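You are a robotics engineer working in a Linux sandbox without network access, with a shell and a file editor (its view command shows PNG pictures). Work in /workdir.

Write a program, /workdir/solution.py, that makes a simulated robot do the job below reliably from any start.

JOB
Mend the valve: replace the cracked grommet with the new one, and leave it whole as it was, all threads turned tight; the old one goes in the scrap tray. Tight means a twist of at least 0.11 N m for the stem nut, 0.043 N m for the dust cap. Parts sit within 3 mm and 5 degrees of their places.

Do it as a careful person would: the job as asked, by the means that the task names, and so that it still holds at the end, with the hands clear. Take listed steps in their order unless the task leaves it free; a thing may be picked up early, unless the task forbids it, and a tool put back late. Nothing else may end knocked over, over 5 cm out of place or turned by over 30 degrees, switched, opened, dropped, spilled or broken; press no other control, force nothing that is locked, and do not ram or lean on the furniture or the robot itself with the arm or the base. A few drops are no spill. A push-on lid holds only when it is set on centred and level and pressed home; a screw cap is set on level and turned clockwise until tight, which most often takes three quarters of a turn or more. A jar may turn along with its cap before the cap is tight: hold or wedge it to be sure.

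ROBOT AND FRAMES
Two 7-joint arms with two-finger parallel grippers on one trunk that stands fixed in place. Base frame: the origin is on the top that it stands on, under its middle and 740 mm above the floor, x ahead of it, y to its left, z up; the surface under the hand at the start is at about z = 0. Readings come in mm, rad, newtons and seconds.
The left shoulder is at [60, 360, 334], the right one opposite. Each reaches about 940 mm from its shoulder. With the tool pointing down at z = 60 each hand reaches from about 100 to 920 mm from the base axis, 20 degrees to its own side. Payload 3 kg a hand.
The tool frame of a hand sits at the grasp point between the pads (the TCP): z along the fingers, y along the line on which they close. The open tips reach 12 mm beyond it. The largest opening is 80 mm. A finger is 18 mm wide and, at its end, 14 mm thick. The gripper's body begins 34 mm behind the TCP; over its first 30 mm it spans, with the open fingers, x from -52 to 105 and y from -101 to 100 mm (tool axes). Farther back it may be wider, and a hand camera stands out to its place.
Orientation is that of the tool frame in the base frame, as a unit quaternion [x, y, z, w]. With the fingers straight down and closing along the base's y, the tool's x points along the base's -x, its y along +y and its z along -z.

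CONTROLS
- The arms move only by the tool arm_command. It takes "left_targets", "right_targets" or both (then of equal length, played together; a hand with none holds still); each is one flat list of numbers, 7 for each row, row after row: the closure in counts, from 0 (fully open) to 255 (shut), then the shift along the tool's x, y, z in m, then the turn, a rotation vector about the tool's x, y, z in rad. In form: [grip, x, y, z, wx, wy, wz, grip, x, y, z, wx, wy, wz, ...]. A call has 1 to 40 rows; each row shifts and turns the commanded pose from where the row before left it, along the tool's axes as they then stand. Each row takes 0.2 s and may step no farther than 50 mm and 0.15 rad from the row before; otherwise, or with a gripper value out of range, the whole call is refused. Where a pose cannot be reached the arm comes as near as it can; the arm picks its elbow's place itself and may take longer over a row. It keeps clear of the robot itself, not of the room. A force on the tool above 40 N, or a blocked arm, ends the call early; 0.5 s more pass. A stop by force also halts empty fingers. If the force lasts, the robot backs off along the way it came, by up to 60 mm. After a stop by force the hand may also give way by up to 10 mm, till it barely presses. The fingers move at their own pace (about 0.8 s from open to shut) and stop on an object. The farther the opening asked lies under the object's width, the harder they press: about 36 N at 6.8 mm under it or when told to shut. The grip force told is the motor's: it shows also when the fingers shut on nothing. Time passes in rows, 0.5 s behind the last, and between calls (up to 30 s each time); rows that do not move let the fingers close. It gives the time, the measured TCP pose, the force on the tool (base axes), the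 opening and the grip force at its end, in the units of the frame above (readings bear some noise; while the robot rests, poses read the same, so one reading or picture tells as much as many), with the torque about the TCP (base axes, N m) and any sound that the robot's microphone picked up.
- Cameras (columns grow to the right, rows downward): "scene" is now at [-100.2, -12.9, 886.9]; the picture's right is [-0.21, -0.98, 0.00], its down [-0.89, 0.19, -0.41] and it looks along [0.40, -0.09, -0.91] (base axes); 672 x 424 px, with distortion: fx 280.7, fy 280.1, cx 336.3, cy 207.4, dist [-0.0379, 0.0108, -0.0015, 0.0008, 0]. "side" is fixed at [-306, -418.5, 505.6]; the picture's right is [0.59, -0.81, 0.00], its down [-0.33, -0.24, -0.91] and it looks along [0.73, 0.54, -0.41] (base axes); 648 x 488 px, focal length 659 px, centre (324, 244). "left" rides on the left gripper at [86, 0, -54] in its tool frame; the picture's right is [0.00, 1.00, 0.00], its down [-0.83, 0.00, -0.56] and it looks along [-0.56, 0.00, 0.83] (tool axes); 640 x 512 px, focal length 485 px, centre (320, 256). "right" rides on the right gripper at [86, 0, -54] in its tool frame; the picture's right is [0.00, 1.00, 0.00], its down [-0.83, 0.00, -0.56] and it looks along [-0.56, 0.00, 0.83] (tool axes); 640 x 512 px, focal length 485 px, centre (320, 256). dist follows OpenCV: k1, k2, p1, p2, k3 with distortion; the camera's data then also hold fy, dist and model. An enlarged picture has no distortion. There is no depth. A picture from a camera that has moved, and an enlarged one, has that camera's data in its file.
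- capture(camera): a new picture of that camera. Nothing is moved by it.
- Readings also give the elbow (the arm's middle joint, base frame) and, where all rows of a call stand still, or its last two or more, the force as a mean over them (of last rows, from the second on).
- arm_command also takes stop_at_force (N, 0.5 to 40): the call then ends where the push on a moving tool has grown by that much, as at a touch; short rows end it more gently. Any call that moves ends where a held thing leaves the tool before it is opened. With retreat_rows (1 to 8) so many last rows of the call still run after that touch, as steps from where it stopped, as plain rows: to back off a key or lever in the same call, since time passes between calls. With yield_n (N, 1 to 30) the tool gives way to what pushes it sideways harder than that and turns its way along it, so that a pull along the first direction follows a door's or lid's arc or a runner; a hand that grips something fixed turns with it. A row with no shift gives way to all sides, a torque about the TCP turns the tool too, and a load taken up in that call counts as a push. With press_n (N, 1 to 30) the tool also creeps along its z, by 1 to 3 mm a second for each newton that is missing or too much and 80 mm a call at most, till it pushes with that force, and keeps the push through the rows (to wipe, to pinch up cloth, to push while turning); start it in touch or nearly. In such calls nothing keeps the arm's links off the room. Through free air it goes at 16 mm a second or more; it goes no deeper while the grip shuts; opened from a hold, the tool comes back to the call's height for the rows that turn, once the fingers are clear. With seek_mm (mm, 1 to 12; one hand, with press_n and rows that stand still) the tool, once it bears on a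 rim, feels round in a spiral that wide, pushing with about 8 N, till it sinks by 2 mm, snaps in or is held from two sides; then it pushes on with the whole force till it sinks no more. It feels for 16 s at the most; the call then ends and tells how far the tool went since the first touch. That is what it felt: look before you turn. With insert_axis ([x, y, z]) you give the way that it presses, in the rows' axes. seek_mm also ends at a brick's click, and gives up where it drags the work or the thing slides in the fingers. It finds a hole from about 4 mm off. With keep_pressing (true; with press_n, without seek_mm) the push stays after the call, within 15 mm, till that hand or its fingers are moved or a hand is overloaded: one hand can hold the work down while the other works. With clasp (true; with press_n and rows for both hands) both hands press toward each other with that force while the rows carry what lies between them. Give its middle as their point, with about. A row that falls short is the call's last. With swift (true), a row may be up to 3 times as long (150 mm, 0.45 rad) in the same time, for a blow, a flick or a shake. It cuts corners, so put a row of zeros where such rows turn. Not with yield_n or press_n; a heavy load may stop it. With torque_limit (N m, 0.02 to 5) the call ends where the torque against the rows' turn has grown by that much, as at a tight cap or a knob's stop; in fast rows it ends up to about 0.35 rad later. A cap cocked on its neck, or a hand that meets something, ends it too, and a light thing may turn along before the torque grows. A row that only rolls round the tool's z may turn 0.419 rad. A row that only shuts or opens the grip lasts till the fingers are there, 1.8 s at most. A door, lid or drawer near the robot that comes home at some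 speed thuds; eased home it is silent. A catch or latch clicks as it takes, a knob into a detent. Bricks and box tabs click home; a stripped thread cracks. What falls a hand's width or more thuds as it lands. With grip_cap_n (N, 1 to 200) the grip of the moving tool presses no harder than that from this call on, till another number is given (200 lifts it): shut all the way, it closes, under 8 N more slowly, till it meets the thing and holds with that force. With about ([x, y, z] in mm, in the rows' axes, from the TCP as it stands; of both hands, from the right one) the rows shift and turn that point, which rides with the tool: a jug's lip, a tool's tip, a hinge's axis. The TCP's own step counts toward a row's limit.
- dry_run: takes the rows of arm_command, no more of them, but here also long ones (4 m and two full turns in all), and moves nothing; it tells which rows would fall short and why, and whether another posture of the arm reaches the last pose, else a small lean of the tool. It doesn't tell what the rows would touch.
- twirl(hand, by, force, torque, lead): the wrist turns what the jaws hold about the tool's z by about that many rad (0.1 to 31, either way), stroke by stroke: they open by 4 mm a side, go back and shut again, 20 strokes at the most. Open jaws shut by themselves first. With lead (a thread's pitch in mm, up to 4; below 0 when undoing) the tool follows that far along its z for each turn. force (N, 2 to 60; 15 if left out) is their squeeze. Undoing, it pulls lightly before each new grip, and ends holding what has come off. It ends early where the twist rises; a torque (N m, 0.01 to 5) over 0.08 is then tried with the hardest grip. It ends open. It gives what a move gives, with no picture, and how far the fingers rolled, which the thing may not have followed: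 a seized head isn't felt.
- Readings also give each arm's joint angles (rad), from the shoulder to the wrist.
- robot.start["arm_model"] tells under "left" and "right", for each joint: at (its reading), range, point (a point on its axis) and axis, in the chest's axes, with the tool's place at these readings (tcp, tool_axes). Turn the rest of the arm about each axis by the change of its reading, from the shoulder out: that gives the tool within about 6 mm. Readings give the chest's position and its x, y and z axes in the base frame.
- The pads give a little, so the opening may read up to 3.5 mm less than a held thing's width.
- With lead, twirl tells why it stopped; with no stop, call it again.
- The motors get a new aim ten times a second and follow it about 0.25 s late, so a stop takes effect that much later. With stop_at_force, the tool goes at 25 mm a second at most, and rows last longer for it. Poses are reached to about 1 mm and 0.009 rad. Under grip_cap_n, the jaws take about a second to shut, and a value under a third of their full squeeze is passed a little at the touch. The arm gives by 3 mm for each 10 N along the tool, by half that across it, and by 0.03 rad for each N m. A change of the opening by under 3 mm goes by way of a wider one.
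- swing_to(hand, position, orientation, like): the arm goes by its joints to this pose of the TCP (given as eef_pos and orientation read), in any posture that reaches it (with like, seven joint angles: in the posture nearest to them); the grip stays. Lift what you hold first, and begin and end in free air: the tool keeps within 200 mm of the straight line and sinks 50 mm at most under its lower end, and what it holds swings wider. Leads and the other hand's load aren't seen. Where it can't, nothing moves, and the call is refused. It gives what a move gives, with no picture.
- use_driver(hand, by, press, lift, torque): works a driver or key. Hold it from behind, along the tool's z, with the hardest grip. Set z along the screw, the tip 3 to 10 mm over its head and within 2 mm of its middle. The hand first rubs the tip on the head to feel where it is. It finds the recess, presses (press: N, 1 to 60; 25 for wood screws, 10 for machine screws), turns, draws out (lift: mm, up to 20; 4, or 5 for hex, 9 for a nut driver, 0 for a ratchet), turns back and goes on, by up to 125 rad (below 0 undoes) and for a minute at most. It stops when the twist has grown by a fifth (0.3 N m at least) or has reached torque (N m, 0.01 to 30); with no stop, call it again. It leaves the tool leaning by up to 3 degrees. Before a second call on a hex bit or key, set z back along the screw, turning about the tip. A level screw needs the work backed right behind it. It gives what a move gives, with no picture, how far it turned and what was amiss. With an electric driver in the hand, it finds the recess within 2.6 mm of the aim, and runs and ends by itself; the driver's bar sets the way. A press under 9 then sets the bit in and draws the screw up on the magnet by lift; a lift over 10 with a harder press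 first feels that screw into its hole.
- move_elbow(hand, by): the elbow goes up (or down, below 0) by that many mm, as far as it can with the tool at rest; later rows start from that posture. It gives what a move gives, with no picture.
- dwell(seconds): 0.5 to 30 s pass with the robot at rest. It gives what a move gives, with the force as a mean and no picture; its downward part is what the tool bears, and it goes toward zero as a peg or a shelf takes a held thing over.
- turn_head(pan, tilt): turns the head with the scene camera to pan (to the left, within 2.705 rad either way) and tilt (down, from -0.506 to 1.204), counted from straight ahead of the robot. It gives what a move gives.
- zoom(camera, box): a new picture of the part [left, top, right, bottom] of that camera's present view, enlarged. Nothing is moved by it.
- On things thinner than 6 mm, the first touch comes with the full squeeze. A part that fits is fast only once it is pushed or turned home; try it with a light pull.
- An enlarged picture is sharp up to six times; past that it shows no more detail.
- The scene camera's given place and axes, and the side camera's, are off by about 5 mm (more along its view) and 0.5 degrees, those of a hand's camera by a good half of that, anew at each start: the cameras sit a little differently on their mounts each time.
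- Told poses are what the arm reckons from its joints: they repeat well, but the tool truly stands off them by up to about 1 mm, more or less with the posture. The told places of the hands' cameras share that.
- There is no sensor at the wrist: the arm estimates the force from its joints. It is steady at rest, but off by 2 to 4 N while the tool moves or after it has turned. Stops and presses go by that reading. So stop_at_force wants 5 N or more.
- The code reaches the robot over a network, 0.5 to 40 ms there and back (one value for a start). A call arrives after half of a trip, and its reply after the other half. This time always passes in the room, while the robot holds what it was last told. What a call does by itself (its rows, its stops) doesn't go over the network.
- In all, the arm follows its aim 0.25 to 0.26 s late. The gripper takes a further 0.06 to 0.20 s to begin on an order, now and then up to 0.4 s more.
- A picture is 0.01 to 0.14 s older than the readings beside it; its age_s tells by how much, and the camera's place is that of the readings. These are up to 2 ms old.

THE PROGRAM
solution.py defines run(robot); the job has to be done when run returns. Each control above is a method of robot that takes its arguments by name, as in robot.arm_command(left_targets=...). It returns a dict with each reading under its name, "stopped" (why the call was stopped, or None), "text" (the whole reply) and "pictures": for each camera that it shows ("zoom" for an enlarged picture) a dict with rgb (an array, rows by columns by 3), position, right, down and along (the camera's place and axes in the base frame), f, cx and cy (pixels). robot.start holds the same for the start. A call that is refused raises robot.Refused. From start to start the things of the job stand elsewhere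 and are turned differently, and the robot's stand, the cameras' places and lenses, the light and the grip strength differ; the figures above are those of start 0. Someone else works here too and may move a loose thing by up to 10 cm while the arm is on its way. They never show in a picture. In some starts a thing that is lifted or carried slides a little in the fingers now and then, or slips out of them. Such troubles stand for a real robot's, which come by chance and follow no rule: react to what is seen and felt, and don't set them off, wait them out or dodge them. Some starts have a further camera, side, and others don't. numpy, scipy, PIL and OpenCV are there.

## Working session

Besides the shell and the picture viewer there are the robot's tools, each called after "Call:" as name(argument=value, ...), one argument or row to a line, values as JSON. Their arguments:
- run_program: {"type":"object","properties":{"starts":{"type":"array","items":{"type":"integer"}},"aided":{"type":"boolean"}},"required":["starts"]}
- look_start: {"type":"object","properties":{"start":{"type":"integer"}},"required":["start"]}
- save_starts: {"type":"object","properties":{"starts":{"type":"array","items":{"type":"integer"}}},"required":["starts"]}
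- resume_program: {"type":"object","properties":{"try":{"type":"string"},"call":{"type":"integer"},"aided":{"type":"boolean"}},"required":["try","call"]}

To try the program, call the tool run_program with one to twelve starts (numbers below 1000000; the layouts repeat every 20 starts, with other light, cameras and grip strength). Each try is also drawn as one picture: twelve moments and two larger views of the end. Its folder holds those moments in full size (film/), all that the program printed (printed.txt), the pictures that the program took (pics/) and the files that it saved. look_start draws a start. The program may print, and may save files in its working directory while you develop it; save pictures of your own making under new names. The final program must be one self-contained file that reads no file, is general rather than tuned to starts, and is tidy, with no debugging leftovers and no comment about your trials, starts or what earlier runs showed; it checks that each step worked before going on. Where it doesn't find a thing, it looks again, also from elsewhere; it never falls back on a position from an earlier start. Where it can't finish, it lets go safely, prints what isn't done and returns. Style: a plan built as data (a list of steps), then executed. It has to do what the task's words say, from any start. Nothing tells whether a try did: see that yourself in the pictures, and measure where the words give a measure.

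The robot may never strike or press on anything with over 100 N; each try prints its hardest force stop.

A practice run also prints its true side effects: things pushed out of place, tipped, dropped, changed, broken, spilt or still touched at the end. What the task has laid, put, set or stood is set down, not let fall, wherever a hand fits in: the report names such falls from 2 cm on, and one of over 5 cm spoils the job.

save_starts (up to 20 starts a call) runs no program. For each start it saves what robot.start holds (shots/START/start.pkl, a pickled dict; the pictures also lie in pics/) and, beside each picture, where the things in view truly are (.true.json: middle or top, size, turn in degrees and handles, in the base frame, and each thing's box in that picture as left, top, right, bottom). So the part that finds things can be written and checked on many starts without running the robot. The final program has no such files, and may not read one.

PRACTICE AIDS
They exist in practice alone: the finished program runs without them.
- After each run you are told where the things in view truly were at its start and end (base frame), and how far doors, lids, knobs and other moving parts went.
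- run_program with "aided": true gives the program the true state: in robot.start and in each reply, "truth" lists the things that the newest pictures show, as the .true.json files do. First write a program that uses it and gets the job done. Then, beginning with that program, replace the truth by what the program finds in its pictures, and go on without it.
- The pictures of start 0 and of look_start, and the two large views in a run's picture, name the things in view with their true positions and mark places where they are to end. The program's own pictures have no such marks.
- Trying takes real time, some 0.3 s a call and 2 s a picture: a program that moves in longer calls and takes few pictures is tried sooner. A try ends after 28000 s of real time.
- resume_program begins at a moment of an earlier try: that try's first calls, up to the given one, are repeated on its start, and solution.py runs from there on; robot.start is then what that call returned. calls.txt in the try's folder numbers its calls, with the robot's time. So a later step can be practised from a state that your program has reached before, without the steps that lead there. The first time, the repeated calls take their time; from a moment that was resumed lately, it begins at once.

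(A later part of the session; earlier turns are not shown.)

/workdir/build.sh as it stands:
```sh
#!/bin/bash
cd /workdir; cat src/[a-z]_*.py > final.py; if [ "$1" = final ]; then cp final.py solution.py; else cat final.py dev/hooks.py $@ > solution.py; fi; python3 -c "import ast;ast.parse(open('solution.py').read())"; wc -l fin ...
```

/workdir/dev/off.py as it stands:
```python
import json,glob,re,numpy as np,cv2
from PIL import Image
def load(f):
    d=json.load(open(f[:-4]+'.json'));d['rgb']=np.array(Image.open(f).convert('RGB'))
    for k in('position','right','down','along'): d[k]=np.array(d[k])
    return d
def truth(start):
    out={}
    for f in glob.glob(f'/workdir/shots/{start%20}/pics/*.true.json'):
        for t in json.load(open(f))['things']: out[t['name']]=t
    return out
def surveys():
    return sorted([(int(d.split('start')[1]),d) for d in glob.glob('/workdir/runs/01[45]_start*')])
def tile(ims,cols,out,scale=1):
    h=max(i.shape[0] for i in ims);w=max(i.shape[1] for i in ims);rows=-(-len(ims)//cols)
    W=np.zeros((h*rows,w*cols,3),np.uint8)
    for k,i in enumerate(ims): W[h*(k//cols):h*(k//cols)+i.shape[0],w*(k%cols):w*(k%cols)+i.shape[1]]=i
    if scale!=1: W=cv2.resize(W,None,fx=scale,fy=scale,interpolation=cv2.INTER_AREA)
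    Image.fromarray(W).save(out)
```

```bash
cd /workdir && sed -n 1,330p src/d_job.py
```

```text
# ---------------------------------------------------------------- the job

class Job:
    CARRY, SPIN, WRENCH = 15, 12, 30    # the squeezes for carrying, for running a thread down and for a firm twist
    SLACK = 10                          # the open jaws stand this much wider than the part
    LEANS = (-20, 42)                   # how far the hand can lean about its y with the finger tips on the table

    def __init__(self, robot):
        self.robot = robot
        self.head = Camera(robot, "scene")
        self.arms = [Arm(robot, side) for side in ("right", "left")]
        self.arm, self.idle = self.arms
        self.valve = self.vise = self.block = self.tray = self.bench = self.overview = None
        self.sector = self.swing = None  # the yaws that the hand can take on the stem, and the length of a stroke
        self.on_stem = {OLD, WASHER, NUT, CAP}
        self.home = {}                  # for each seat: how high the hand's camera saw its part at first
        self.loose = {}                 # where each part that lies about was last seen
        self.held = None

    # ---- room for the hand

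    def tops(self, but=None):
        length, width = np.array(TRAY_SIZE) / 2 - 2
        rim = [(length * u, width * v, TRAY_RIM - TRAY_FLOOR)
               for a in np.linspace(-1, 1, 25) for b in (-1, 1) for u, v in ((a, b), (b, a))]
        stem = [ring(5, STEM_TOP, 8)] + [ring(part.width / 2 + 1, part.seat + part.height, 8) for part in self.on_stem - {but}]
        parts = [pose.middle + ring(9, depth(part, pose.axes), 8) for part, pose in self.loose.items() if part != but]
        others = self.bench.tops
        for pose in self.loose.values():
            others = others[apart(others, pose.middle) > 18]
        return np.concatenate([self.vise, at_height(self.valve, 0) + np.concatenate(stem),
                               self.tray.middle + np.array(rim) @ self.tray.axes.T, others, *parts])

    def roomiest(self, part, *choices, enough=12):
        """A stance in reach, from the first choice that has one: its first with enough room, or else its roomiest."""
        arm, tops = self.arm, self.tops(but=part)
        for stances in choices:
            tight = []
            for stance in stances:
                way_down = [stance, stance.raised(30).toward(arm.over(stance), 0.5), arm.over(stance)]
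                room = min(clearance(tops, each, part.width + self.SLACK) for each in way_down)
                if room >= enough and arm.reaches(stance):
                    return stance
                if 2 < room < enough:
                    tight.append((room, stance))
            for _, stance in sorted(tight, key=lambda each: -round(each[0]))[:60]:
                if arm.reaches(stance):
                    return stance
        raise Trouble(f"there is no room for the hand at the {part.name}")

    def untwist(self):
        """Undo the twist that gathers in the upper arm, if the hand is empty and well clear of the robot."""
        arm = self.arm
        if abs(arm.joints[2]) > 0.4 and not self.held and apart([Z, self.idle.shoulder], arm.point).min() > 210:
            arm.lift(180)
            arm.swivel(arm.joints[2])

    def go_over(self, point, yaw, z=TRAVEL):
        """Take the hand over a point, by a way that is high enough to pass all that is tall."""
        arm, point = self.arm, at_height(point, z)
        if apart(point, arm.point) > 25 or abs(yaw - arm.yaw) > 10:
            for level in (max(z, TRAVEL, arm.point[2]), 200, 300):
                start, goal = Stance(at_height(arm.point, level), arm.yaw), Stance(at_height(point, level), yaw)
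                if all(clearance(self.bench.tall, start.toward(goal, share), 30) > 10 for share in np.linspace(0, 1, 20)):
                    break
            arm.lift(level)
            self.untwist()
            arm.move(arm.at(goal.point, yaw))
            self.untwist()
        if np.linalg.norm(point - arm.point) > 2 or abs(yaw - arm.yaw) > 1:
            arm.settle(arm.at(point, yaw), within=2)

    def go_to_see(self, part, place, z=TRAVEL, aside=0):
        """Take the hand to where its camera shows a place, turned by about aside from how it stands."""
        arm = self.arm
        yaws = sorted(arm.yaws(place), key=lambda yaw: abs(abs(yaw - arm.yaw) - aside))
        stances = (arm.at(at_height(place + back * Stance(place, yaw).axes[:, 0], z), yaw)
                   for yaw, back in product(yaws, (25, 60)))
        stance = self.roomiest(part, stances)
        self.go_over(stance.point, stance.yaw, z)

    def go_to_bare_spot(self, part, near, z, lean=0):
        """Go over a roomy spot of the table and see that it is still bare; gives the stance down there."""
        arm, spots = self.arm, self.bench.free
        spots = spots[np.argsort(apart(spots, near) + self.bench.cramped)][::7]
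        taken = [pose.middle for other, pose in self.loose.items() if other != part]
        for _ in range(4):
            good = (spot for spot in spots if arm.ease(spot) > 30 and all(apart(spot, other) > 55 for other in taken))
            stance = self.roomiest(part, (Stance(at_height(spot, z), yaw).leaning(lean)
                                          for spot in islice(good, 300) for yaw in arm.yaws(spot, period=30)))
            self.go_over(stance.point, stance.yaw)
            view = arm.camera.capture()
            if all(view.sample(view.bare, at_height(stance.point, 0) + ring(radius, 0)).all() for radius in (5, 15, 25)):
                return stance
            taken.append(stance.point)
        raise Trouble(f"there is no bare spot for the {part.name}")

    # ---- looking

    def map_bench(self, view):
        self.overview, self.vise = view, find_vise(view, self.valve)
        self.bench = Bench(view, self.valve, self.block, self.arms)

    def look_round(self):
        """Look at the whole bench again; gives the places that have changed since the first look."""
        self.arm.rest()
        view = self.head.zoom(Z, 0.48)
        self.tray, self.block = find_tray(view) or self.tray, find_block(view)
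        self.bench = Bench(view, self.valve, self.block, self.arms)
        ratio = np.log((cv2.blur(view.rgb, (3, 3)) + 20.0) / (cv2.blur(self.overview.rgb, (3, 3)) + 20.0))
        changed = np.abs(ratio - np.median(ratio, (0, 1))).max(2) > 0.15
        patches = blobs(cv2.morphologyEx(changed.astype(np.uint8), cv2.MORPH_CLOSE, disc(5)), 15)
        return [view.ground(patch.mean(0), 8) for patch in patches if len(patch) < 900]

    def calibrate(self, part, pose):
        """Look at a part from several sides: that tells how the hand's camera sits and where the part is."""
        arm, sightings, middle = self.arm, [], pose.middle
        arm.camera.mount = np.zeros(6)
        sector = arm.sector(at_height(middle, 135))
        across = Stance(middle, sector.mean()).axes[:, 1]
        for z, swing, aside in ((200, 0, 0), (135, -90, 0), (135, 0, 30), (135, 0, -30), (135, 90, 0)):
            stance = arm.at(at_height(middle + aside * across, z), np.clip(sector.mean() + swing, *sector))
            if not arm.reaches(stance):
                continue
            self.go_over(stance.point, stance.yaw, z)
            view = arm.camera.look(middle, 40 if sightings else 70)
            seen = recognise(view, part, [Pose(middle, pose.axes)], 10 if sightings else 50, (X, Y, Z))
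            if seen is None:
                raise Trouble(f"the hand's camera does not show the {part.name}")
            sightings.append((view.picture, (seen.middle - view.eye) @ view.axes))
            middle = view.ground(view.project(seen.middle), middle[2])

        def misfit(unknown):
            errors = [unknown[2:5] / 3, unknown[5:] / 0.3]
            for picture, seen in sightings:
                view = View(picture, unknown[2:])
                local = (at_height(unknown, middle[2]) - view.eye) @ view.axes
                errors += [(local[:2] * seen[2] / local[2] - seen[:2]) / 0.15, (local[2:] - seen[2:]) / 1.5]
            return np.concatenate(errors)

        fit = least_squares(misfit, np.append(middle[:2], np.zeros(6)))
        if np.abs(fit.fun).max() > 6:
            raise Trouble(f"the views of the {part.name} do not agree")
        arm.camera.mount = fit.x[2:]
        return at_height(fit.x, middle[2])

    def see_on_stem(self, part, highest=4):
        """The part's pose on the stem, or None. It is sought up to highest over where its thread takes.

        Heights count from the first look, at which the part still sat home.
        """
        floors = np.arange(part.seat - 2, min(part.seat + part.thread + highest, STEM_TOP))
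        guesses = [standing(part, self.valve, floor, spin) for floor, spin in product(floors, spins(part))]
        for aside in (0, -0.5, 0.5):
            self.go_over(self.valve, self.sector.mean() + aside * self.swing)
            view = self.arm.camera.look(at_height(self.valve, part.seat + 12))
            pose = recognise(view, part, guesses, 0.8, (Z, self.arm.axes[:, 1]), least=0.25 if part.pitch else 0.13)
            if pose:
                ray = pose.middle - view.eye
                seen = view.eye + ray * apart(self.valve, view.eye) / apart(pose.middle, view.eye)
                floor = part.seat + seen[2] - self.home.setdefault(part.seat, seen[2])
                return standing(part, self.valve, floor, pose.spin)
        return None

    def gap(self, part):
        """How far a part on the stem stands over its seat."""
        pose = self.see_on_stem(part)
        if pose is None:
            raise Trouble(f"the {part.name} is not in its place")
        return pose.middle[2] - part.height / 2 - part.seat

    def see_in_hand(self, part):
        """The pose of the held part, which may have slid since it was gripped."""
        arm = self.arm
        middle = arm.point + arm.axes[:, 2] * (part.hold - part.height / 2 + 1)
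        view = arm.camera.look(middle, 30)
        for tips, least in (((0,), 0.3), ((0, -12, 12, -24, 24), 0.2)):
            guesses = [Pose(middle + slid * arm.axes[:, 2], arm.axes @ turn(Y, 180 + tip) @ turn(Z, spin))
                       for slid, tip, spin in product((-1, 3, 7), tips, spins(part)[::3])]
            pose = recognise(view, part, guesses, 4, (X, Y, Z), (arm.axes[:, 1],), least)
            if pose and self.holds(part):
                # Only its size tells how far off it is; that is weighed against its being gripped mid-pad.
                ray = pose.middle - view.eye
                pose.middle -= 0.6 * ray * ((pose.middle - middle) @ arm.axes[:, 0]) / (ray @ arm.axes[:, 0])
                return pose
        raise Trouble(f"the {part.name} does not sit right between the fingers")

    def see_loose(self, part, reach):
        """Look for the part within reach of where it was last seen, and note its pose."""
        last = self.loose[part]
        guesses = [Pose(last.middle, turn(Z, wrap(spin, 60)) @ last.axes) for spin in spins(part)]
        pose = recognise(self.arm.camera.look(last.middle, reach + 32), part, guesses, reach, least=0.33)
        if pose is None:
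            raise Trouble(f"the {part.name} is not where it was")
        self.loose[part] = pose
        return pose

    def see_tray(self):
        """Go over the tray until all of it is in view."""
        for z, aside in ((170, 0), (170, 0), (220, 90)):
            self.go_to_see(OLD, self.tray.middle, z, aside)
            tray = find_tray(self.arm.camera.capture())
            self.tray = tray or self.tray
            if tray and tray.score > 0.92:
                return
        raise Trouble("the scrap tray is not where it was")

    def identify(self, part, place):
        """Look for a part round a place, however it lies. Views from two sides tell how high it lies."""
        arm = self.arm
        self.go_to_see(part, place)
        view = arm.camera.look(at_height(place, 8), 80)
        spots = [place + [x, y, 0] for x in (-36, 0, 36) for y in (-36, 0, 36)]
        guesses = [pose for spot in spots for floor in (1, 12, JAW_TOP)[:2 + (apart(spot, self.valve) < 60)]
                   for pose in resting(part, spot, floor)]
        first = recognise(view, part, guesses, 20, (X, Y, Z), least=0.3)
        if first is None:
            return None
        self.go_to_see(part, first.middle, aside=90)
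        other = arm.camera.look(first.middle)
        floor = first.middle[2] - depth(part, first.axes)
        pose = recognise(other, part, resting(part, first.middle, floor), 10, (X, Y, Z), least=0.3)
        if pose is None:
            return None
        rays = np.array([first.middle - view.eye, other.eye - pose.middle]).T
        pose.middle = view.eye + rays[:, 0] * np.linalg.lstsq(rays, other.eye - view.eye, rcond=None)[0][0]
        if pose.middle[2] - depth(part, pose.axes) < 2:
            pose.middle[2] = depth(part, pose.axes)
        return pose

    def search(self, part):
        """Find a part that is not where it should be: on the stem, where the bench has changed, then all over it."""
        last = self.loose.pop(part).middle if part in self.loose else self.arm.point
        self.on_stem.discard(part)
        if self.see_on_stem(part, STEM_TOP):
            self.on_stem.add(part)
            return
        known = [self.valve] + [pose.middle for pose in self.loose.values()]
        changes = sorted(self.look_round(), key=lambda place: (apart(known, place).min() < 20, apart(place, last)))
        sweep = sorted((np.array([x, y, 0.0]) for x in range(50, 500, 100) for y in range(-350, 400, 100)),
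                       key=lambda place: apart(place, last))
        for place in [self.block] * (part == NEW and self.block is not None) + changes[:8] + sweep:
            if apart(self.bench.tall, place).min(initial=99) > 4:
                try:
                    pose = self.identify(part, place)
                except Trouble:
                    continue
                if pose:
                    self.loose[part] = pose
                    return
        raise Trouble(f"the {part.name} is nowhere to be seen")

    # ---- handling

    def holds(self, part):
        return self.arm.opening == 0 and part.width - 3.5 < self.arm.width < part.width + 3

    def check_hold(self, part):
        if not self.holds(part):
            raise Trouble(f"the {part.name} is not between the fingers")

    def close_on(self, part, stance, squeeze, floor=-np.inf):
        """Come down round the part and grip it; a flat one with the finger tips just off the floor."""
        arm = self.arm
        arm.opening = part.width + self.SLACK
        air = stance.point[2] - floor - tip_depth(stance)
        arm.move(stance.raised(15), step=20)
        arm.move(stance.raised(3 - min(air, 0)), step=6)
        if air > 2.5:
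            arm.settle(stance, step=1)
        elif arm.feel(stance.raised(-2 if air < 0 else 0)):
            arm.send(arm.rise(0.7))
        arm.grip(squeeze)
        self.check_hold(part)

    def let_go(self, part):
        self.arm.send(self.arm.jaws(part.width + self.SLACK))
        self.held = None
        self.arm.move(self.arm.stance.raised(25), step=12)

    def lower(self, part, stance, unsure=4):
        """Lower the held part till it or a finger touches, and let go."""
        arm = self.arm
        arm.move(stance.raised(unsure), step=6)
        arm.feel(stance.raised(-4))
        self.check_hold(part)
        arm.send(arm.rise(1))
        self.let_go(part)

    def set_down(self, part, stance, floor):
        """Stand the held part on the floor under this stance, and see that it stands there."""
        arm = self.arm
        self.go_over(stance.point, stance.yaw)
        arm.move(stance.raised(25), step=25)
        pose = self.see_in_hand(part)
        hanging = pose.middle - arm.point
        self.loose[part] = standing(part, stance.point + hanging, floor)
        height = floor + max(depth(part, pose.axes) - hanging[2], tip_depth(stance))
        self.lower(part, stance.raised(height - stance.point[2]))
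        self.see_loose(part, 8)

    def grasps(self, part):
        """Choices of stances that grip a loose part: the least leaning first, or those that tip it up the farthest."""
        pose = self.loose[part]
        floor = pose.middle[2] - depth(part, pose.axes)
        if 45 < pose.tilt < 135:
            yaws = self.arm.yaws(pose.middle, heading(pose.axes[:, 2]), 180)
        else:
            yaws = self.arm.yaws(pose.middle, *((pose.spin, 60) if part.has_flats else ()))
        stances = []
        for lean, yaw in product((0, 10, -10, 25, *self.LEANS), yaws):
            stance = Stance(pose.middle, yaw).leaning(lean)
            z = floor + (part.hold if lean == 0 and pose.tilt < 45 else tip_depth(stance) - 0.5)
            stances.append(replace(stance, point=at_height(pose.middle - stance.axes @ [-lean / 10, 0, 9], z)))

        def rank(stance):
            gain = np.linalg.norm(self.righted(pose, stance).lean - stance.lean)
            return round(-gain if pose.tilt > 45 else np.linalg.norm(stance.lean))

        return [list(choice) for _, choice in groupby(sorted(stances, key=rank), rank)]

    def righted(self, pose, stance):
        """The stance, leaning so that the part gripped in it is as nearly upright as can be."""
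        across, axis = stance.axes[:, 1], pose.axes[:, 2]
        lacking = np.degrees(np.arctan2(np.cross(axis, Z) @ across, axis[2]))
        return stance.leaning(np.clip(stance.lean @ across + lacking, *self.LEANS))

    def seize(self, part):
        """Grip a loose part as it lies and lift it a little; gives the stance of the grip."""
        arm = self.arm
```

```bash
cd /workdir && sed -n '331,$p' src/d_job.py; cat dev/hooks.py; cat dev/drop.py; cat sumup.sh
```

```text
        arm.opening = part.width + self.SLACK
        enough = 12 if self.loose[part].middle[2] < BOARD else 5
        stance = self.roomiest(part, *self.grasps(part), enough=enough)
        self.go_over(stance.point, stance.yaw)
        rough = self.see_loose(part, 30)
        stance = self.roomiest(part, *self.grasps(part), enough=enough)
        self.go_over(stance.point, stance.yaw)
        arm.move(stance.raised(30), step=30)
        pose = self.see_loose(part, 6)
        stance.point += pose.middle - rough.middle
        self.close_on(part, stance, self.CARRY, pose.middle[2] - depth(part, pose.axes))
        self.held = part
        arm.move(arm.stance.raised(30), step=7)
        return stance

    def stand_in_the_open(self, part, grip):
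        """Set a seized part down on open table, tipped toward upright so that it falls onto its next side."""
        arm, pose = self.arm, self.loose[part]
        stance = self.righted(pose, grip)
        tipping = stance.axes @ grip.axes.T
        hanging = tipping @ (pose.middle - grip.point)
        z = max(tip_depth(stance), depth(part, tipping @ pose.axes) - hanging[2])
        lean = stance.lean @ stance.axes[:, 1]
        goal = self.go_to_bare_spot(part, pose.middle, z, lean)
        arm.move(goal.raised(25))
        place = goal.point + turn(Z, goal.yaw - grip.yaw) @ hanging
        self.loose[part] = standing(part, place, 0)
        self.lower(part, goal)
        self.go_to_see(part, place)
        pose = recognise(arm.camera.look(place, 50), part, resting(part, place, 0), 20, least=0.33)
        if pose is None:
            raise Trouble(f"the {part.name} has rolled away")
        self.loose[part] = pose

    def pick_up(self, part):
        """Take a loose part, upright and in the middle of the pads."""
        for _ in range(5):
            grip = self.seize(part)
            if self.loose[part].tilt < 5 and not grip.lean.any():
                del self.loose[part]
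                return
            self.stand_in_the_open(part, grip)
        raise Trouble(f"the {part.name} does not stand up")

    def yaw_on_stem(self, part, point, sense, spin=None):
        """The yaw to hold a part at on the stem; for a threaded one, where a stroke in that sense begins."""
        if not part.pitch:
            return self.roomiest(part, (Stance(point, yaw) for yaw in self.arm.yaws(point)
                                        if self.sector[0] <= yaw <= self.sector[1]), enough=0).yaw
        yaw = self.sector.mean() - sense * self.swing / 2
        if spin is not None and part.has_flats:
            yaw += wrap(spin - yaw, 60)
            yaw += 60 * np.sign(np.clip(yaw, *self.sector) - yaw)
        return yaw

    def grip_on_stem(self, part, sense, squeeze):
        arm, pose = self.arm, self.see_on_stem(part, STEM_TOP)
        if pose is None:
            raise Trouble(f"the {part.name} is not on the stem")
        point = at_height(self.valve, pose.middle[2] - part.height / 2 + part.hold)
        yaw = self.yaw_on_stem(part, point, sense, pose.spin)
        arm.opening = part.width + self.SLACK
        arm.send(arm.roll(yaw - arm.yaw))
        self.close_on(part, Stance(point, yaw), squeeze)

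    def stroke(self, sense):
        """How far the wrist turns in its next stroke; sense 1 undoes."""
        return np.clip(self.arm.yaw + sense * self.swing, *self.sector) - self.arm.yaw

    def regrip(self, part, sense, rise):
        """After a stroke: follow the thread, open, swing back and shut again."""
        arm = self.arm
        arm.send(arm.rise(rise) + arm.jaws(part.width + self.SLACK) + arm.roll(-sense * self.swing) + arm.jaws(0))
        self.check_hold(part)

    def screw(self, part, turns):
        """Turn the gripped part clockwise."""
        left = 360 * turns
        while left > 10:
            stroke = min(-self.stroke(-1), left)
            self.arm.send(self.arm.roll(-stroke))
            left -= stroke
            if left > 10:
                self.regrip(part, -1, -part.pitch * stroke / 360)

    def draw_off(self, part):
        """Take a part off the stem. A threaded one is undone till it follows a light pull."""
        arm = self.arm
        self.grip_on_stem(part, 1, self.WRENCH if part.pitch else self.CARRY)
        if part.pitch:
            for _ in range(int((part.thread / part.pitch + 2) * 360 / self.swing)):
                level, stroke = arm.point[2], self.stroke(1)
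                arm.send(arm.roll(stroke) + arm.rise(3))
                if arm.point[2] > level + 1.7:
                    break
                self.regrip(part, 1, part.pitch * stroke / 360 - 3)
            else:
                raise Trouble(f"the {part.name} does not come undone")
        arm.move(Stance(at_height(self.valve, STEM_TOP + part.hold + 6), arm.yaw), step=5)
        self.check_hold(part)
        self.held = part
        self.on_stem.remove(part)

    def in_tray(self, part):
        inside = np.abs((self.loose[part].middle - self.tray.middle) @ self.tray.axes)[:2] if part in self.loose else np.inf
        return np.all(inside < np.array(TRAY_SIZE) / 2 - 6)

    # ---- the actions of the plan

    def survey(self, _):
        """Find the valve, the block and the tray, and choose the arm that reaches them best."""
        for arm in self.arms:
            arm.rest()
        self.head.mount = np.zeros(6)
        for pan, tilt in ((0.1, 1.2), (0.1, 1.05), (-0.4, 1.15), (0.6, 1.15)):
            self.robot.turn_head(pan=pan, tilt=tilt)
            view = self.head.zoom(Z, 0.48)
            self.valve, self.block, self.tray = find_valve(view), find_block(view), find_tray(view)
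            if not any(thing is None for thing in (self.valve, self.block, self.tray)):
                self.idle, self.arm = sorted(self.arms, key=lambda arm: min(
                    arm.ease(self.valve) - 25, arm.ease(self.block), arm.ease(self.tray.middle) + 60))
                self.idle.make_way(self.valve)
                return self.map_bench(self.head.zoom(Z, 0.48))
        raise Trouble("the valve, the new grommet or the scrap tray is not to be seen")

    def sight_valve(self, _):
        """Fix the stem's axis with the hand's camera, and set what the head camera saw right by it."""
        shift = self.calibrate(CAP, standing(CAP, self.valve, CAP.seat)) - self.valve
        self.valve, self.block, self.tray.middle = self.valve + shift, self.block + shift, self.tray.middle + shift
        self.head.mount[:3] = shift @ self.overview.axes
        self.map_bench(self.head.view(self.overview.picture))
        self.loose[NEW] = standing(NEW, self.block, PEG_SHOULDER)
        self.sector = self.arm.sector(*(at_height(self.valve, part.seat + part.hold) for part in (CAP, OLD)))
        self.swing = min(180, np.ptp(self.sector) // 60 * 60)

    def take(self, part):
        """Get the part into the hand, from wherever it is."""
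        if part in self.on_stem:
            self.draw_off(part)
        else:
            self.pick_up(part)

    def park(self, part):
        """Stand the held part on the table near the valve."""
        self.set_down(part, self.go_to_bare_spot(part, self.valve, part.hold), 0)

    def scrap(self, part):
        """Lay the held part in the scrap tray."""
        arm = self.arm
        self.see_tray()
        spots = [self.tray.middle + self.tray.axes @ [u, v, part.hold + 1] for u in (0, -15, 15, -30, 30) for v in (0, -18, 18)]
        spots.sort(key=lambda spot: -min(arm.ease(spot), 0))
        along = heading(self.tray.axes[:, 0])
        stances = (arm.at(spot, yaw) for spot in spots for yaw in arm.yaws(spot, along))
        self.set_down(part, self.roomiest(part, stances, enough=9), TRAY_FLOOR)

    def slip_on(self, part):
        """Slide the held part down the stem, till it sits or its thread has taken."""
        arm = self.arm
        yaw = self.yaw_on_stem(part, at_height(self.valve, part.seat + part.hold), -1)
        self.go_over(self.valve, yaw)
        pose = self.see_in_hand(part)
        if pose.tilt > 5:
            raise Trouble(f"the {part.name} is askew in the fingers")
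        underside = pose.middle - pose.axes[:, 2] * part.height / 2
        home = Stance(at_height(self.valve, part.seat + part.thread) + arm.point - underside, yaw)
        entry = STEM_TOP - part.seat - part.thread
        arm.settle(home.raised(entry + 4), step=6)
        for height, step, forces in ((entry - 4, 1, (6, 6)), (2.5, 2, (8, 10, 10, 10))):
            # Rubbing on the stem also stops the arm; only a stop that comes again and again is a jam.
            if all(arm.feel(home.raised(height), step, force) for force in forces):
                raise Trouble(f"the {part.name} does not slide down the stem")
        arm.feel(home.raised(-3))
        self.check_hold(part)
        self.held = None
        self.on_stem.add(part)
        if part.pitch:
            self.screw(part, 1)
        self.let_go(part)
        if self.gap(part) > part.thread + 2:
            raise Trouble(f"the {part.name} sits too high")

    def run_down(self, part):
        """Spin the part down its thread, to just short of its seat."""
        for _ in range(4):
            turns = (self.gap(part) - 0.5) / part.pitch
            if turns < 0.5:
                return
            self.grip_on_stem(part, -1, self.SPIN)
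            self.screw(part, turns - 0.2)
            self.let_go(part)
        raise Trouble(f"the {part.name} does not run down its thread")

    def tighten(self, part):
        """Turn on till the part stands and its faces force the jaws apart.

        Against the wrench's squeeze that takes about twice the twist that counts as tight. The jaws
        open before they ride over a corner, behind which they would turn the part back.
        """
        arm = self.arm
        self.grip_on_stem(part, -1, self.WRENCH)
        for _ in range(int(1080 / self.swing)):
            closest, left = arm.width, -self.stroke(-1)
            while left > 0:
                step = min(9 if arm.width < closest + 0.15 else 4, left)
                arm.send(arm.roll(-step))
                closest, left = min(closest, arm.width), left - step
                if arm.width > closest + part.spread:
                    self.let_go(part)
                    if self.gap(part) > 1.5:
                        raise Trouble(f"the {part.name} jams over its seat")
                    return
            self.regrip(part, -1, -part.pitch * self.swing / 360)
        raise Trouble(f"the {part.name} does not get tight")

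    def check_scrap(self, part):
        """See that the part still lies in the tray, and lay it back if not."""
        self.see_tray()
        self.go_to_see(part, self.loose[part].middle)
        self.see_loose(part, 30)
        if not self.in_tray(part):
            self.take(part)
            self.scrap(part)

    def withdraw(self, _):
        self.arm.rest()

    # ---- after trouble

    def empty_hand(self):
        """Lift the hand clear, and stand what it still holds on the table."""
        arm, part = self.arm, self.held
        if part and self.holds(part):
            arm.move(arm.stance.raised(max(0, TRAVEL - arm.point[2])), step=8)
        if part and self.holds(part):
            self.look_round()
            stance = self.go_to_bare_spot(part, self.valve, part.hold)
            self.loose[part] = standing(part, stance.point, 0)
            arm.move(stance.raised(25))
            self.lower(part, stance, unsure=12)
        self.held = None
        arm.send(arm.jaws(max(arm.opening, arm.width + self.SLACK)))
        arm.lift()

    def regroup(self, part):
        """Find out anew where the part is, before a step is tried again."""
        self.empty_hand()
        if part:
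            self.search(part)


@dataclass(frozen=True)
class Step:
    words: str
    part: Part
    actions: tuple


PLAN = [
    Step("find the valve, the new grommet and the tray", None, (Job.survey, Job.sight_valve)),
    Step("take the dust cap off", CAP, (Job.take, Job.park)),
    Step("take the stem nut off", NUT, (Job.take, Job.park)),
    Step("take the seat washer off", WASHER, (Job.take, Job.park)),
    Step("lay the cracked grommet in the scrap tray", OLD, (Job.take, Job.scrap)),
    Step("fit the new grommet", NEW, (Job.take, Job.slip_on)),
    Step("fit the seat washer", WASHER, (Job.take, Job.slip_on)),
    Step("screw the stem nut tight", NUT, (Job.take, Job.slip_on, Job.run_down, Job.tighten)),
    Step("screw the dust cap tight", CAP, (Job.take, Job.slip_on, Job.run_down, Job.tighten)),
    Step("see that the cracked grommet is in the tray", OLD, (Job.check_scrap,)),
    Step("take the hand clear", None, (Job.withdraw,)),
]
ATTEMPTS = 5


def carry_out(job, step):
    for attempt in range(ATTEMPTS):
        try:
            if attempt:
                job.regroup(step.part)
            for action in step.actions:
                action(job, step.part)
            return True
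        except (Trouble, job.robot.Refused) as trouble:
            print(f"{step.words}: {trouble}")
    return False


def run(robot):
    job = Job(robot)
    for number, step in enumerate(PLAN):
        if not carry_out(job, step):
            carry_out(job, Step("let go", None, (Job.regroup, Job.withdraw)))
            print("Not done:", "; ".join(left.words for left in PLAN[number:-1]))
            return
    print("The valve is mended.")


# ======================= development hooks (not part of the final program)
import builtins as _b, functools as _ft, json as _json, traceback as _tb
np.set_printoptions(precision=2, suppress=True, linewidth=250)
_log = open('log.txt', 'w'); _S = {'truth': {}, 'n': 0, 'depth': 0, 'call': 0}
def _L(*a): _b.print('  ' * _S['depth'] + ' '.join(str(x) for x in a), file=_log, flush=True)
def print(*a): _L('PRINT', *a); _b.print(*[str(x)[:150] for x in a])
def _fmt(x):
    if isinstance(x, Part): return x.name
    if isinstance(x, Pose): return f'<{x.middle} tilt {x.tilt:.1f} spin {x.spin:.0f} s {x.score:.2f}>'
    if isinstance(x, Stance): return f'[{x.point} yaw {x.yaw:.0f} lean {np.round(x.lean)}]'
    if isinstance(x, float): return f'{x:.2f}'
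    if isinstance(x, tuple): return '(' + ' '.join(_fmt(y) for y in x) + ')'
    if isinstance(x, (np.ndarray, int, str, bool, np.bool_)) or x is None: return str(x)[:80]
    return type(x).__name__
class _Spy:
    def __init__(s, r): s.r = r; s.start = r.start; s.Refused = r.Refused
    def __getattr__(s, name):
        def call(**kw):
            rep = getattr(s.r, name)(**kw); _S['call'] += 1
            for t in rep.get('truth', []) or []:
                key = (*[int(x) for x in t.get('centre', t.get('top'))], int(t.get('yaw', 0)), t.get('tilt'))
                if _S['truth'].get(t['name']) != key: _S.setdefault('new', {})[t['name']] = key
                _S['truth'][t['name']] = key
            if name == 'swing_to': _L('SWING', np.array(rep[kw['hand'] + '_joint angles']) - kw['like'], np.array(rep[kw['hand'] + '_eef_pos']) - kw['position'], rep['stopped'])
            if name == 'dry_run' and 'short' in rep['text']: _L('DRY', rep['text'].split('(',1)[-1][:70])
            if name == 'arm_command':
                side = 'left' if 'left_targets' in kw else 'right'
                R = Rotation.from_quat(rep[side + '_orientation']).as_matrix()
                e = Rotation.from_matrix(R @ np.diag([-1., 1, -1])).as_euler('ZYX', degrees=True)
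                extra = [l for l in rep['text'].split('\n') if not l.startswith(('left', 'right', 'chest', 'head', 'time', 'stops so far', 'stopped in'))]
                _L(f"#{_S['call']} {side[0]} t{rep['time']:.0f} n{len(kw[side + '_targets']) // 7}", np.array(rep[side + '_eef_pos']), np.round(e, 1), 'w', rep[side + '_width'], 'ff', rep[side + '_finger_force'],
                   'F', np.round(rep[side + '_wrist_force']).astype(int), 'T', rep[side + '_torque'][2], 'q3 %.1f q4 %.2f' % tuple(rep[side + '_joint angles'][2:4]), 'STOP ' + rep['stopped'][:110] if rep['stopped'] else '', extra or '', _S.pop('new', ''))
                _S['q'] = rep[side + '_joint angles']
            return rep
        return call
def _wrap(fn):
    @_ft.wraps(fn)
    def w(self, *a, **k):
        _S['job'] = self; _L('>', fn.__name__, *[_fmt(x) for x in a]); _S['depth'] += 1
        try: r = fn(self, *a, **k)
        except Trouble as t: _L('!!', t); raise
        finally: _S['depth'] -= 1
        if r is not None: _L('<', fn.__name__, _fmt(r))
        if fn.__name__ == 'see_in_hand' and isinstance(r, Pose): _L('INHAND', a[0].name, (r.middle - self.arm.point) @ self.arm.axes - [0, 0, a[0].hold - a[0].height / 2], f'tilt {r.tilt:.1f} s {r.score:.2f}', 'true', (lambda t: t and ((np.array(t[:3]) - self.arm.point) @ self.arm.axes - [0, 0, a[0].hold - a[0].height / 2], t[4]))(_S['truth'].get(a[0].name)))
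        if fn.__name__ == 'sight_valve': _L('CAL', self.arm.side, self.valve, self.arm.camera.mount)
        return r
    return w
_map = {}
for _n, _f in list(vars(Job).items()):
    if callable(_f) and _n not in ('__init__', 'holds', 'tops', 'regrip', 'grasps', 'righted', 'map_bench', 'yaw_on_stem', 'stroke', 'comes_loose', 'check_hold', 'in_tray', 'within_reach', 'parking', 'go_over'): _map[_f] = _wrap(_f); setattr(Job, _n, _map[_f])
PLAN = [Step(s.words, s.part, tuple(_map[a] for a in s.actions)) for s in PLAN]
_rec = recognise
def recognise(view, part, guesses, *a, **k):
    r = _rec(view, part, guesses, *a, **k)
    im = (255 * (view.rgb / 255.) ** .7).astype('u1')
    p = r or guesses[0]
    for q in outline(view, part, p): cv2.polylines(im, [np.int32(q * 16)], True, (0, 255, 0) if r else (255, 0, 255), 1, cv2.LINE_AA, 4)
    h = int(max(40, min(200, (18 if r else 30) * view.scale(p.middle))))
    im = cv2.resize(cv2.getRectSubPix(im, (2 * h, 2 * h), tuple(float(x) for x in view.project(p.middle))), (240, 240), interpolation=cv2.INTER_AREA)
    cv2.putText(im, f"{_S['call']} {part.name[-6:]} {p.score:.2f}", (3, 14), 0, 0.5, (255, 255, 0), 1)
    _S['n'] += 1; cv2.imwrite(f"fit_{_S['n']:03d}.jpg", im[..., ::-1])
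    if _S.get('job'): _a = _S['job'].arm; import pickle; pickle.dump(dict(picture={k: v for k, v in view.picture.items() if k != 'rgb'}, jpg=cv2.imencode('.jpg', view.rgb, [1, 97])[1], mount=_a.camera.mount, point=_a.point, axes=_a.axes, width=_a.width, opening=_a.opening, part=part.name, truth=_S['truth'].get(part.name), valve=_S['job'].valve), open(f"fit_{_S['n']:03d}.pkl", 'wb'))
    _L('REC', _S['call'], part.name, _fmt(r), 'true', _S['truth'].get(part.name))
    return r
_run = run
def run(robot):
    try:
        _run(_Spy(robot))
    except Exception: _L(_tb.format_exc()); _b.print(_tb.format_exc()[-400:])

# ---- drops on purpose
_send, _carry = Arm.send, carry_out
def carry_out(job, step):
    _S.setdefault('rng', np.random.default_rng(int(job.robot.start['pictures']['scene']['rgb'].sum()) + SEED))
    _S['left'] = _S['rng'].uniform(10, 230)
    return _carry(job, step)
def send(self, rows, **o):
    job = _S.get('job')
    if job and job.held and self.opening == 0 and not o and _S.get('left', -1) > 0:
        for k, r in enumerate(rows):
            _S['left'] -= 1000 * np.linalg.norm(r[1:4])
            if _S['left'] <= 0:
                rows = [list(r) for r in rows + self.row() * 5]
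                for r in rows[max(0, k - 1):k + 2]: r[0] = round(255 * (1 - (job.held.width + 4) / 80))
                print('DROP', job.held.name); _S['dropped'] = job.held.name
                break
    return _send(self, rows, **o)
Arm.send = send
_search = Job.search
def search(self, part):
    try: _search(self, part)
    finally: _L('PRINT found', part.name, 'stem' if part in self.on_stem else _fmt(self.loose.get(part)), 'true', _S['truth'].get(part.name), 'valve', np.round(self.valve[:2]))
Job.search = search
_b_print = print
def print(*a): _L('PRINT', *a)
SEED = 0
#!/bin/bash
# short report for runs NNN
cd /workdir; for d in runs/$1_start*; do echo "== $d $(grep -c '#' $d/log.txt) $(grep -o 'CAL [a-z]*' $d/log.txt | tail -1) swings $(grep -c SWING $d/log.txt)"; python3 - $d <<'P'
import sys,re
for l in open(sys.argv[1]+'/log.txt'):
    l=l.strip()
    if l.startswith('INHAND'):
        n=[float(x) for x in re.findall(r'-?\d+\.?\d*',l)]
        if len(n)>=9 and (max(abs(n[i]-n[5+i]) for i in range(3))>1.6 or abs(n[7])>3.6 or n[3]>2.5 or abs(n[5])>2): print('  ',l[:120])
        if len(n)<9 and (abs(n[2])>3.6 or n[3]>2.5 or abs(n[0])>2): print('  ',l[:120])
    if l.startswith('PRINT') and 'mended' not in l or 'crack ' in l or 'Error' in l or 'hardest' in l and not globals().get('h') and (h:=1): print('  ',l[6:170] if l[0]=='P' else l[:12]+l[-100:])
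P
done
```

```bash
cd /workdir && ls -d runs/027* && for s in 21 22 37; do echo "== $s"; grep PRINT runs/027_start$s/log.txt | cut -c1-190; done
```

```text
runs/027_start20
runs/027_start21
runs/027_start22
runs/027_start26
runs/027_start27
runs/027_start37
== 21
    PRINT DROP dust cap
PRINT take the dust cap off: the dust cap does not sit right between the fingers
  PRINT found dust cap <[230.33 138.09  45.03] tilt 0.0 spin 0 s 0.62> true (231, 138, 45, -123, 0) valve [250. 150.]
PRINT take the dust cap off: there is no room for the hand at the dust cap
  PRINT found dust cap <[230.4  138.35  44.42] tilt 0.0 spin 0 s 0.62> true (231, 138, 45, -123, 0) valve [250. 150.]
PRINT take the dust cap off: there is no room for the hand at the dust cap
  PRINT found dust cap <[230.6  138.07  44.88] tilt 0.0 spin 0 s 0.61> true (231, 138, 45, -123, 0) valve [250. 150.]
PRINT take the dust cap off: there is no room for the hand at the dust cap
  PRINT found dust cap <[230.39 138.09  44.64] tilt 0.0 spin 0 s 0.61> true (231, 138, 45, -123, 0) valve [250. 150.]
PRINT take the dust cap off: there is no room for the hand at the dust cap
PRINT Not done: take the dust cap off; take the stem nut off; take the seat washer off; lay the cracked grommet in the scrap tray; fit the new grommet; fit the seat washer; screw the stem nu
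== 22
    PRINT DROP dust cap
PRINT take the dust cap off: the dust cap does not sit right between the fingers
  PRINT found dust cap <[234.96  24.34   6.5 ] tilt 0.0 spin 0 s 0.57> true (235, 24, 7, -138, 0) valve [200. 150.]
    PRINT DROP stem nut
PRINT take the stem nut off: the stem nut does not sit right between the fingers
  PRINT found stem nut <[115.59  80.8    7.5 ] tilt 0.0 spin -2 s 0.55> true (115, 81, 8, 28, 0) valve [200. 150.]
    PRINT DROP seat washer
PRINT take the seat washer off: the seat washer does not sit right between the fingers
  PRINT found seat washer <[257.39  65.33   2.  ] tilt 0.0 spin 0 s 0.59> true (257, 66, 2, -144, 0) valve [200. 150.]
PRINT take the seat washer off: there is no room for the hand at the seat washer
  PRINT found seat washer <[257.31  65.61   2.  ] tilt 0.0 spin 0 s 0.59> true (257, 66, 2, -144, 0) valve [200. 150.]
      PRINT DROP cracked grommet
PRINT lay the cracked grommet in the scrap tray: the cracked grommet does not sit right between the fingers
  PRINT found cracked grommet <[237.98 -31.49   4.  ] tilt 0.0 spin 0 s 0.45> true (238, -31, 4, -126, 0) valve [200. 150.]
PRINT lay the cracked grommet in the scrap tray: there is no room for the hand at the cracked grommet
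  PRINT found cracked grommet <[237.85 -31.55   4.  ] tilt 0.0 spin 0 s 0.46> true (238, -31, 4, -126, 0) valve [200. 150.]
PRINT lay the cracked grommet in the scrap tray: there is no room for the hand at the cracked grommet
  PRINT found cracked grommet <[237.73 -31.72   4.  ] tilt 0.0 spin 0 s 0.46> true (238, -31, 4, -126, 0) valve [200. 150.]
PRINT lay the cracked grommet in the scrap tray: there is no room for the hand at the cracked grommet
  PRINT found cracked grommet <[237.68 -31.72   4.  ] tilt 0.0 spin 0 s 0.46> true (238, -31, 4, -126, 0) valve [200. 150.]
PRINT lay the cracked grommet in the scrap tray: there is no room for the hand at the cracked grommet
PRINT Not done: lay the cracked grommet in the scrap tray; fit the new grommet; fit the seat washer; screw the stem nut tight; screw the dust cap tight; see that the cracked grommet is in th
== 37
    PRINT DROP dust cap
PRINT take the dust cap off: the dust cap does not sit right between the fingers
  PRINT found dust cap <[174.95 100.4    6.5 ] tilt 0.0 spin 0 s 0.58> true (175, 100, 7, -87, 0) valve [150. 200.]
    PRINT DROP stem nut
PRINT take the stem nut off: the stem nut does not sit right between the fingers
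  PRINT found stem nut <[206.07 152.41  16.87] tilt 0.0 spin 17 s 0.58> true (206, 152, 18, -133, 0) valve [150. 200.]
PRINT take the stem nut off: there is no room for the hand at the stem nut
  PRINT found stem nut <[206.11 152.42  17.01] tilt 0.0 spin 17 s 0.58> true (206, 152, 18, -133, 0) valve [150. 200.]
PRINT take the stem nut off: there is no room for the hand at the stem nut
  PRINT found stem nut <[205.92 152.44  17.18] tilt 0.0 spin 17 s 0.58> true (206, 152, 18, -133, 0) valve [150. 200.]
PRINT take the stem nut off: there is no room for the hand at the stem nut
  PRINT found stem nut <[205.95 152.43  17.18] tilt 0.0 spin 17 s 0.58> true (206, 152, 18, -133, 0) valve [150. 200.]
PRINT take the stem nut off: there is no room for the hand at the stem nut
PRINT Not done: take the stem nut off; take the seat washer off; lay the cracked grommet in the scrap tray; fit the new grommet; fit the seat washer; screw the stem nut tight; screw the dust
```

```bash
cd /workdir && for s in 20 26 27; do echo "== $s"; grep PRINT runs/027_start$s/log.txt | cut -c1-190; done; cat dev/t5.py; cat dev/t7.py; cat fits.sh; nproc
```

```text
== 20
      PRINT DROP dust cap
    PRINT DROP stem nut
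PRINT take the stem nut off: the stem nut does not sit right between the fingers
  PRINT found stem nut <[189.45  79.17   7.5 ] tilt 180.0 spin 61 s 0.57> true (190, 80, 8, 90, 180) valve [250.  99.]
PRINT take the stem nut off: the stem nut does not stand up
  PRINT found stem nut <[174.57  40.81   7.5 ] tilt 180.0 spin 31 s 0.55> true (175, 41, 8, 1, 180) valve [250.  99.]
PRINT take the stem nut off: the stem nut has rolled away
  PRINT found stem nut <[199.46 -21.09   7.5 ] tilt 90.0 spin -265 s 0.45> true (200, -19, 8, -10, 90) valve [250.  99.]
    PRINT DROP seat washer
PRINT take the seat washer off: the seat washer does not sit right between the fingers
  PRINT found seat washer <[ 58.18 112.5    2.  ] tilt 0.0 spin 0 s 0.63> true (58, 113, 2, -136, 0) valve [250.  99.]
      PRINT DROP cracked grommet
PRINT lay the cracked grommet in the scrap tray: the cracked grommet does not sit right between the fingers
  PRINT found cracked grommet stem true (250, 100, 62, -85, 0) valve [250.  99.]
  PRINT DROP new grommet
PRINT fit the new grommet: the new grommet does not slide down the stem
  PRINT found new grommet stem true (250, 100, 62, -70, 0) valve [250.  99.]
      PRINT DROP seat washer
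PRINT fit the seat washer: the seat washer does not sit right between the fingers
  PRINT found seat washer <[213.3  -20.49   2.  ] tilt 0.0 spin 0 s 0.61> true (213, -20, 2, -167, 0) valve [250.  99.]
      PRINT DROP stem nut
PRINT screw the stem nut tight: the stem nut does not sit right between the fingers
  PRINT found stem nut <[147.13  37.88   7.5 ] tilt 90.0 spin -109 s 0.46> true (147, 38, 8, -109, 90) valve [250.  99.]
  PRINT DROP dust cap
PRINT screw the dust cap tight: the dust cap does not sit right between the fingers
  PRINT found dust cap <[164.83  99.54   6.5 ] tilt 0.0 spin 0 s 0.61> true (165, 100, 7, 92, 0) valve [250.  99.]
PRINT The valve is mended.
== 26
    PRINT DROP dust cap
PRINT take the dust cap off: the dust cap does not sit right between the fingers
  PRINT found dust cap <[163.58  -2.67   6.5 ] tilt 0.0 spin 0 s 0.65> true (164, -3, 7, -82, 0) valve [250.  -0.]
    PRINT DROP stem nut
PRINT take the stem nut off: the stem nut does not sit right between the fingers
  PRINT found stem nut None true (246, 1, 100, 75, 39) valve [250.  -0.]
PRINT take the stem nut off: the stem nut is nowhere to be seen
  PRINT found stem nut <[230.76 -28.53  35.09] tilt 90.0 spin -79 s 0.30> true (246, 1, 100, 75, 39) valve [250.  -0.]
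PRINT take the stem nut off: there is no room for the hand at the stem nut
  PRINT found stem nut None true (246, 1, 100, 75, 39) valve [250.  -0.]
PRINT take the stem nut off: the stem nut is nowhere to be seen
  PRINT found stem nut <[ 319.9  -223.73   17.26] tilt 0.0 spin 34 s 0.34> true (246, 1, 100, 75, 39) valve [250.  -0.]
PRINT take the stem nut off: the stem nut is not where it was
PRINT Not done: take the stem nut off; take the seat washer off; lay the cracked grommet in the scrap tray; fit the new grommet; fit the seat washer; screw the stem nut tight; screw the dust
== 27
    PRINT DROP dust cap
PRINT take the dust cap off: the dust cap does not sit right between the fingers
  PRINT found dust cap <[220.01 130.63   6.5 ] tilt 0.0 spin 0 s 0.60> true (220, 131, 7, -118, 0) valve [300. 200.]
    PRINT DROP stem nut
PRINT take the stem nut off: the stem nut does not sit right between the fingers
  PRINT found stem nut <[191.64  89.23   7.5 ] tilt 0.0 spin -0 s 0.53> true (192, 89, 8, 90, 0) valve [300. 200.]
    PRINT DROP seat washer
PRINT take the seat washer off: the seat washer does not sit right between the fingers
  PRINT found seat washer <[270.39 135.25   5.57] tilt 0.0 spin 0 s 0.30> true (270, 135, 7, 64, 142) valve [300. 200.]
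PRINT take the seat washer off: there is no room for the hand at the seat washer
  PRINT found seat washer <[270.03 134.71   6.39] tilt 0.0 spin 0 s 0.30> true (270, 135, 7, 64, 142) valve [300. 200.]
PRINT take the seat washer off: there is no room for the hand at the seat washer
  PRINT found seat washer None true (270, 135, 7, 64, 142) valve [300. 200.]
PRINT take the seat washer off: the seat washer is nowhere to be seen
  PRINT found seat washer <[309.98  -0.25   9.5 ] tilt 90.0 spin -178 s 0.39> true (270, 135, 7, 64, 142) valve [300. 200.]
PRINT take the seat washer off: there is no room for the hand at the seat washer
PRINT Not done: take the seat washer off; lay the cracked grommet in the scrap tray; fit the new grommet; fit the seat washer; screw the stem nut tight; screw the dust cap tight; see that th
import sys;sys.path.insert(0,'dev')
from off import *
exec(open('final.py').read())
ims=[]
for a in sys.argv[1:]:
    d=a.split('/pics')[0]
    f=sorted(glob.glob(d+'/pics/*zoom.png'))[1]
    v=View(load(f));V=find_valve(v)
    if a!=d: v=View(load(a))
    G=find_block(v);B=Bench(v,V,G,[type("A",(),dict(shoulder=np.array([60,y,334]))) for y in (360,-360)]);print(d,V,G,find_tray(v).score)
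    m=v.rgb.copy()
    for p in B.free: cv2.circle(m,tuple(int(x) for x in v.project(p)),0,(0,255,0))
    for p in B.tops: cv2.circle(m,tuple(int(x) for x in v.project(p*[1,1,0])),1,[int(x) for x in cv2.applyColorMap(np.uint8([[min(255,p[2]*2)]]),cv2.COLORMAP_JET)[0,0,::-1]])
    ims.append(m)
tile(ims,min(len(ims),3),'pics/a.png',1 if len(ims)<3 else .9)
import sys,pickle;sys.path.insert(0,'dev')
from off import *
exec(open('final.py').read())
out,mount,V,g=pickle.load(open('runs/023_start0/v.pkl','rb'));V[2]=0
B=eval(sys.argv[1])
ims=[]
for v in [View(p,mount) for p in out][:4]:
    m=(255*(v.rgb/255.)**.6).astype('u1')
    for x0,x1,h,z in B:
        q=v.project(V+np.array([[x0,-h,z],[x1,-h,z],[x1,h,z],[x0,h,z]]))
        cv2.polylines(m,[np.int32(q*16)],True,(255,255,0),1,cv2.LINE_AA,4)
    ims.append(m)
for k,(p,pt,ax) in enumerate(g):
    v=View(p);m=(255*(v.rgb/255.)**.6).astype('u1')
    for a in range(-100,121,20):
        for z in (12,-14,-34,-64,-100,-140):
            q=v.project(pt+ax[:,k]*a+ax[:,2]*z);cv2.circle(m,tuple(int(x) for x in q),2,(255,0,0) if a else (0,255,0),-1)
    ims.append(m)
tile(ims,3,'pics/a.png',1)
#!/bin/bash
cd /workdir; python3 - "$@" <<'P'
import sys;sys.path.insert(0,'dev')
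from off import *
fs=[f for d in sys.argv[1:] for f in (sorted(glob.glob(d+'/fit_*.jpg')) if not d.endswith('jpg') else [d])]
tile([np.array(Image.open(f)) for f in fs],9,'pics/a.png',0.8)
P
2
```

```bash
cd /workdir && ./build.sh && tail -5 solution.py && grep -c DROP solution.py
```

```text
1260 final.py
_run = run
def run(robot):
    try:
        _run(_Spy(robot))
    except Exception: _L(_tb.format_exc()); _b.print(_tb.format_exc()[-400:])
0
```

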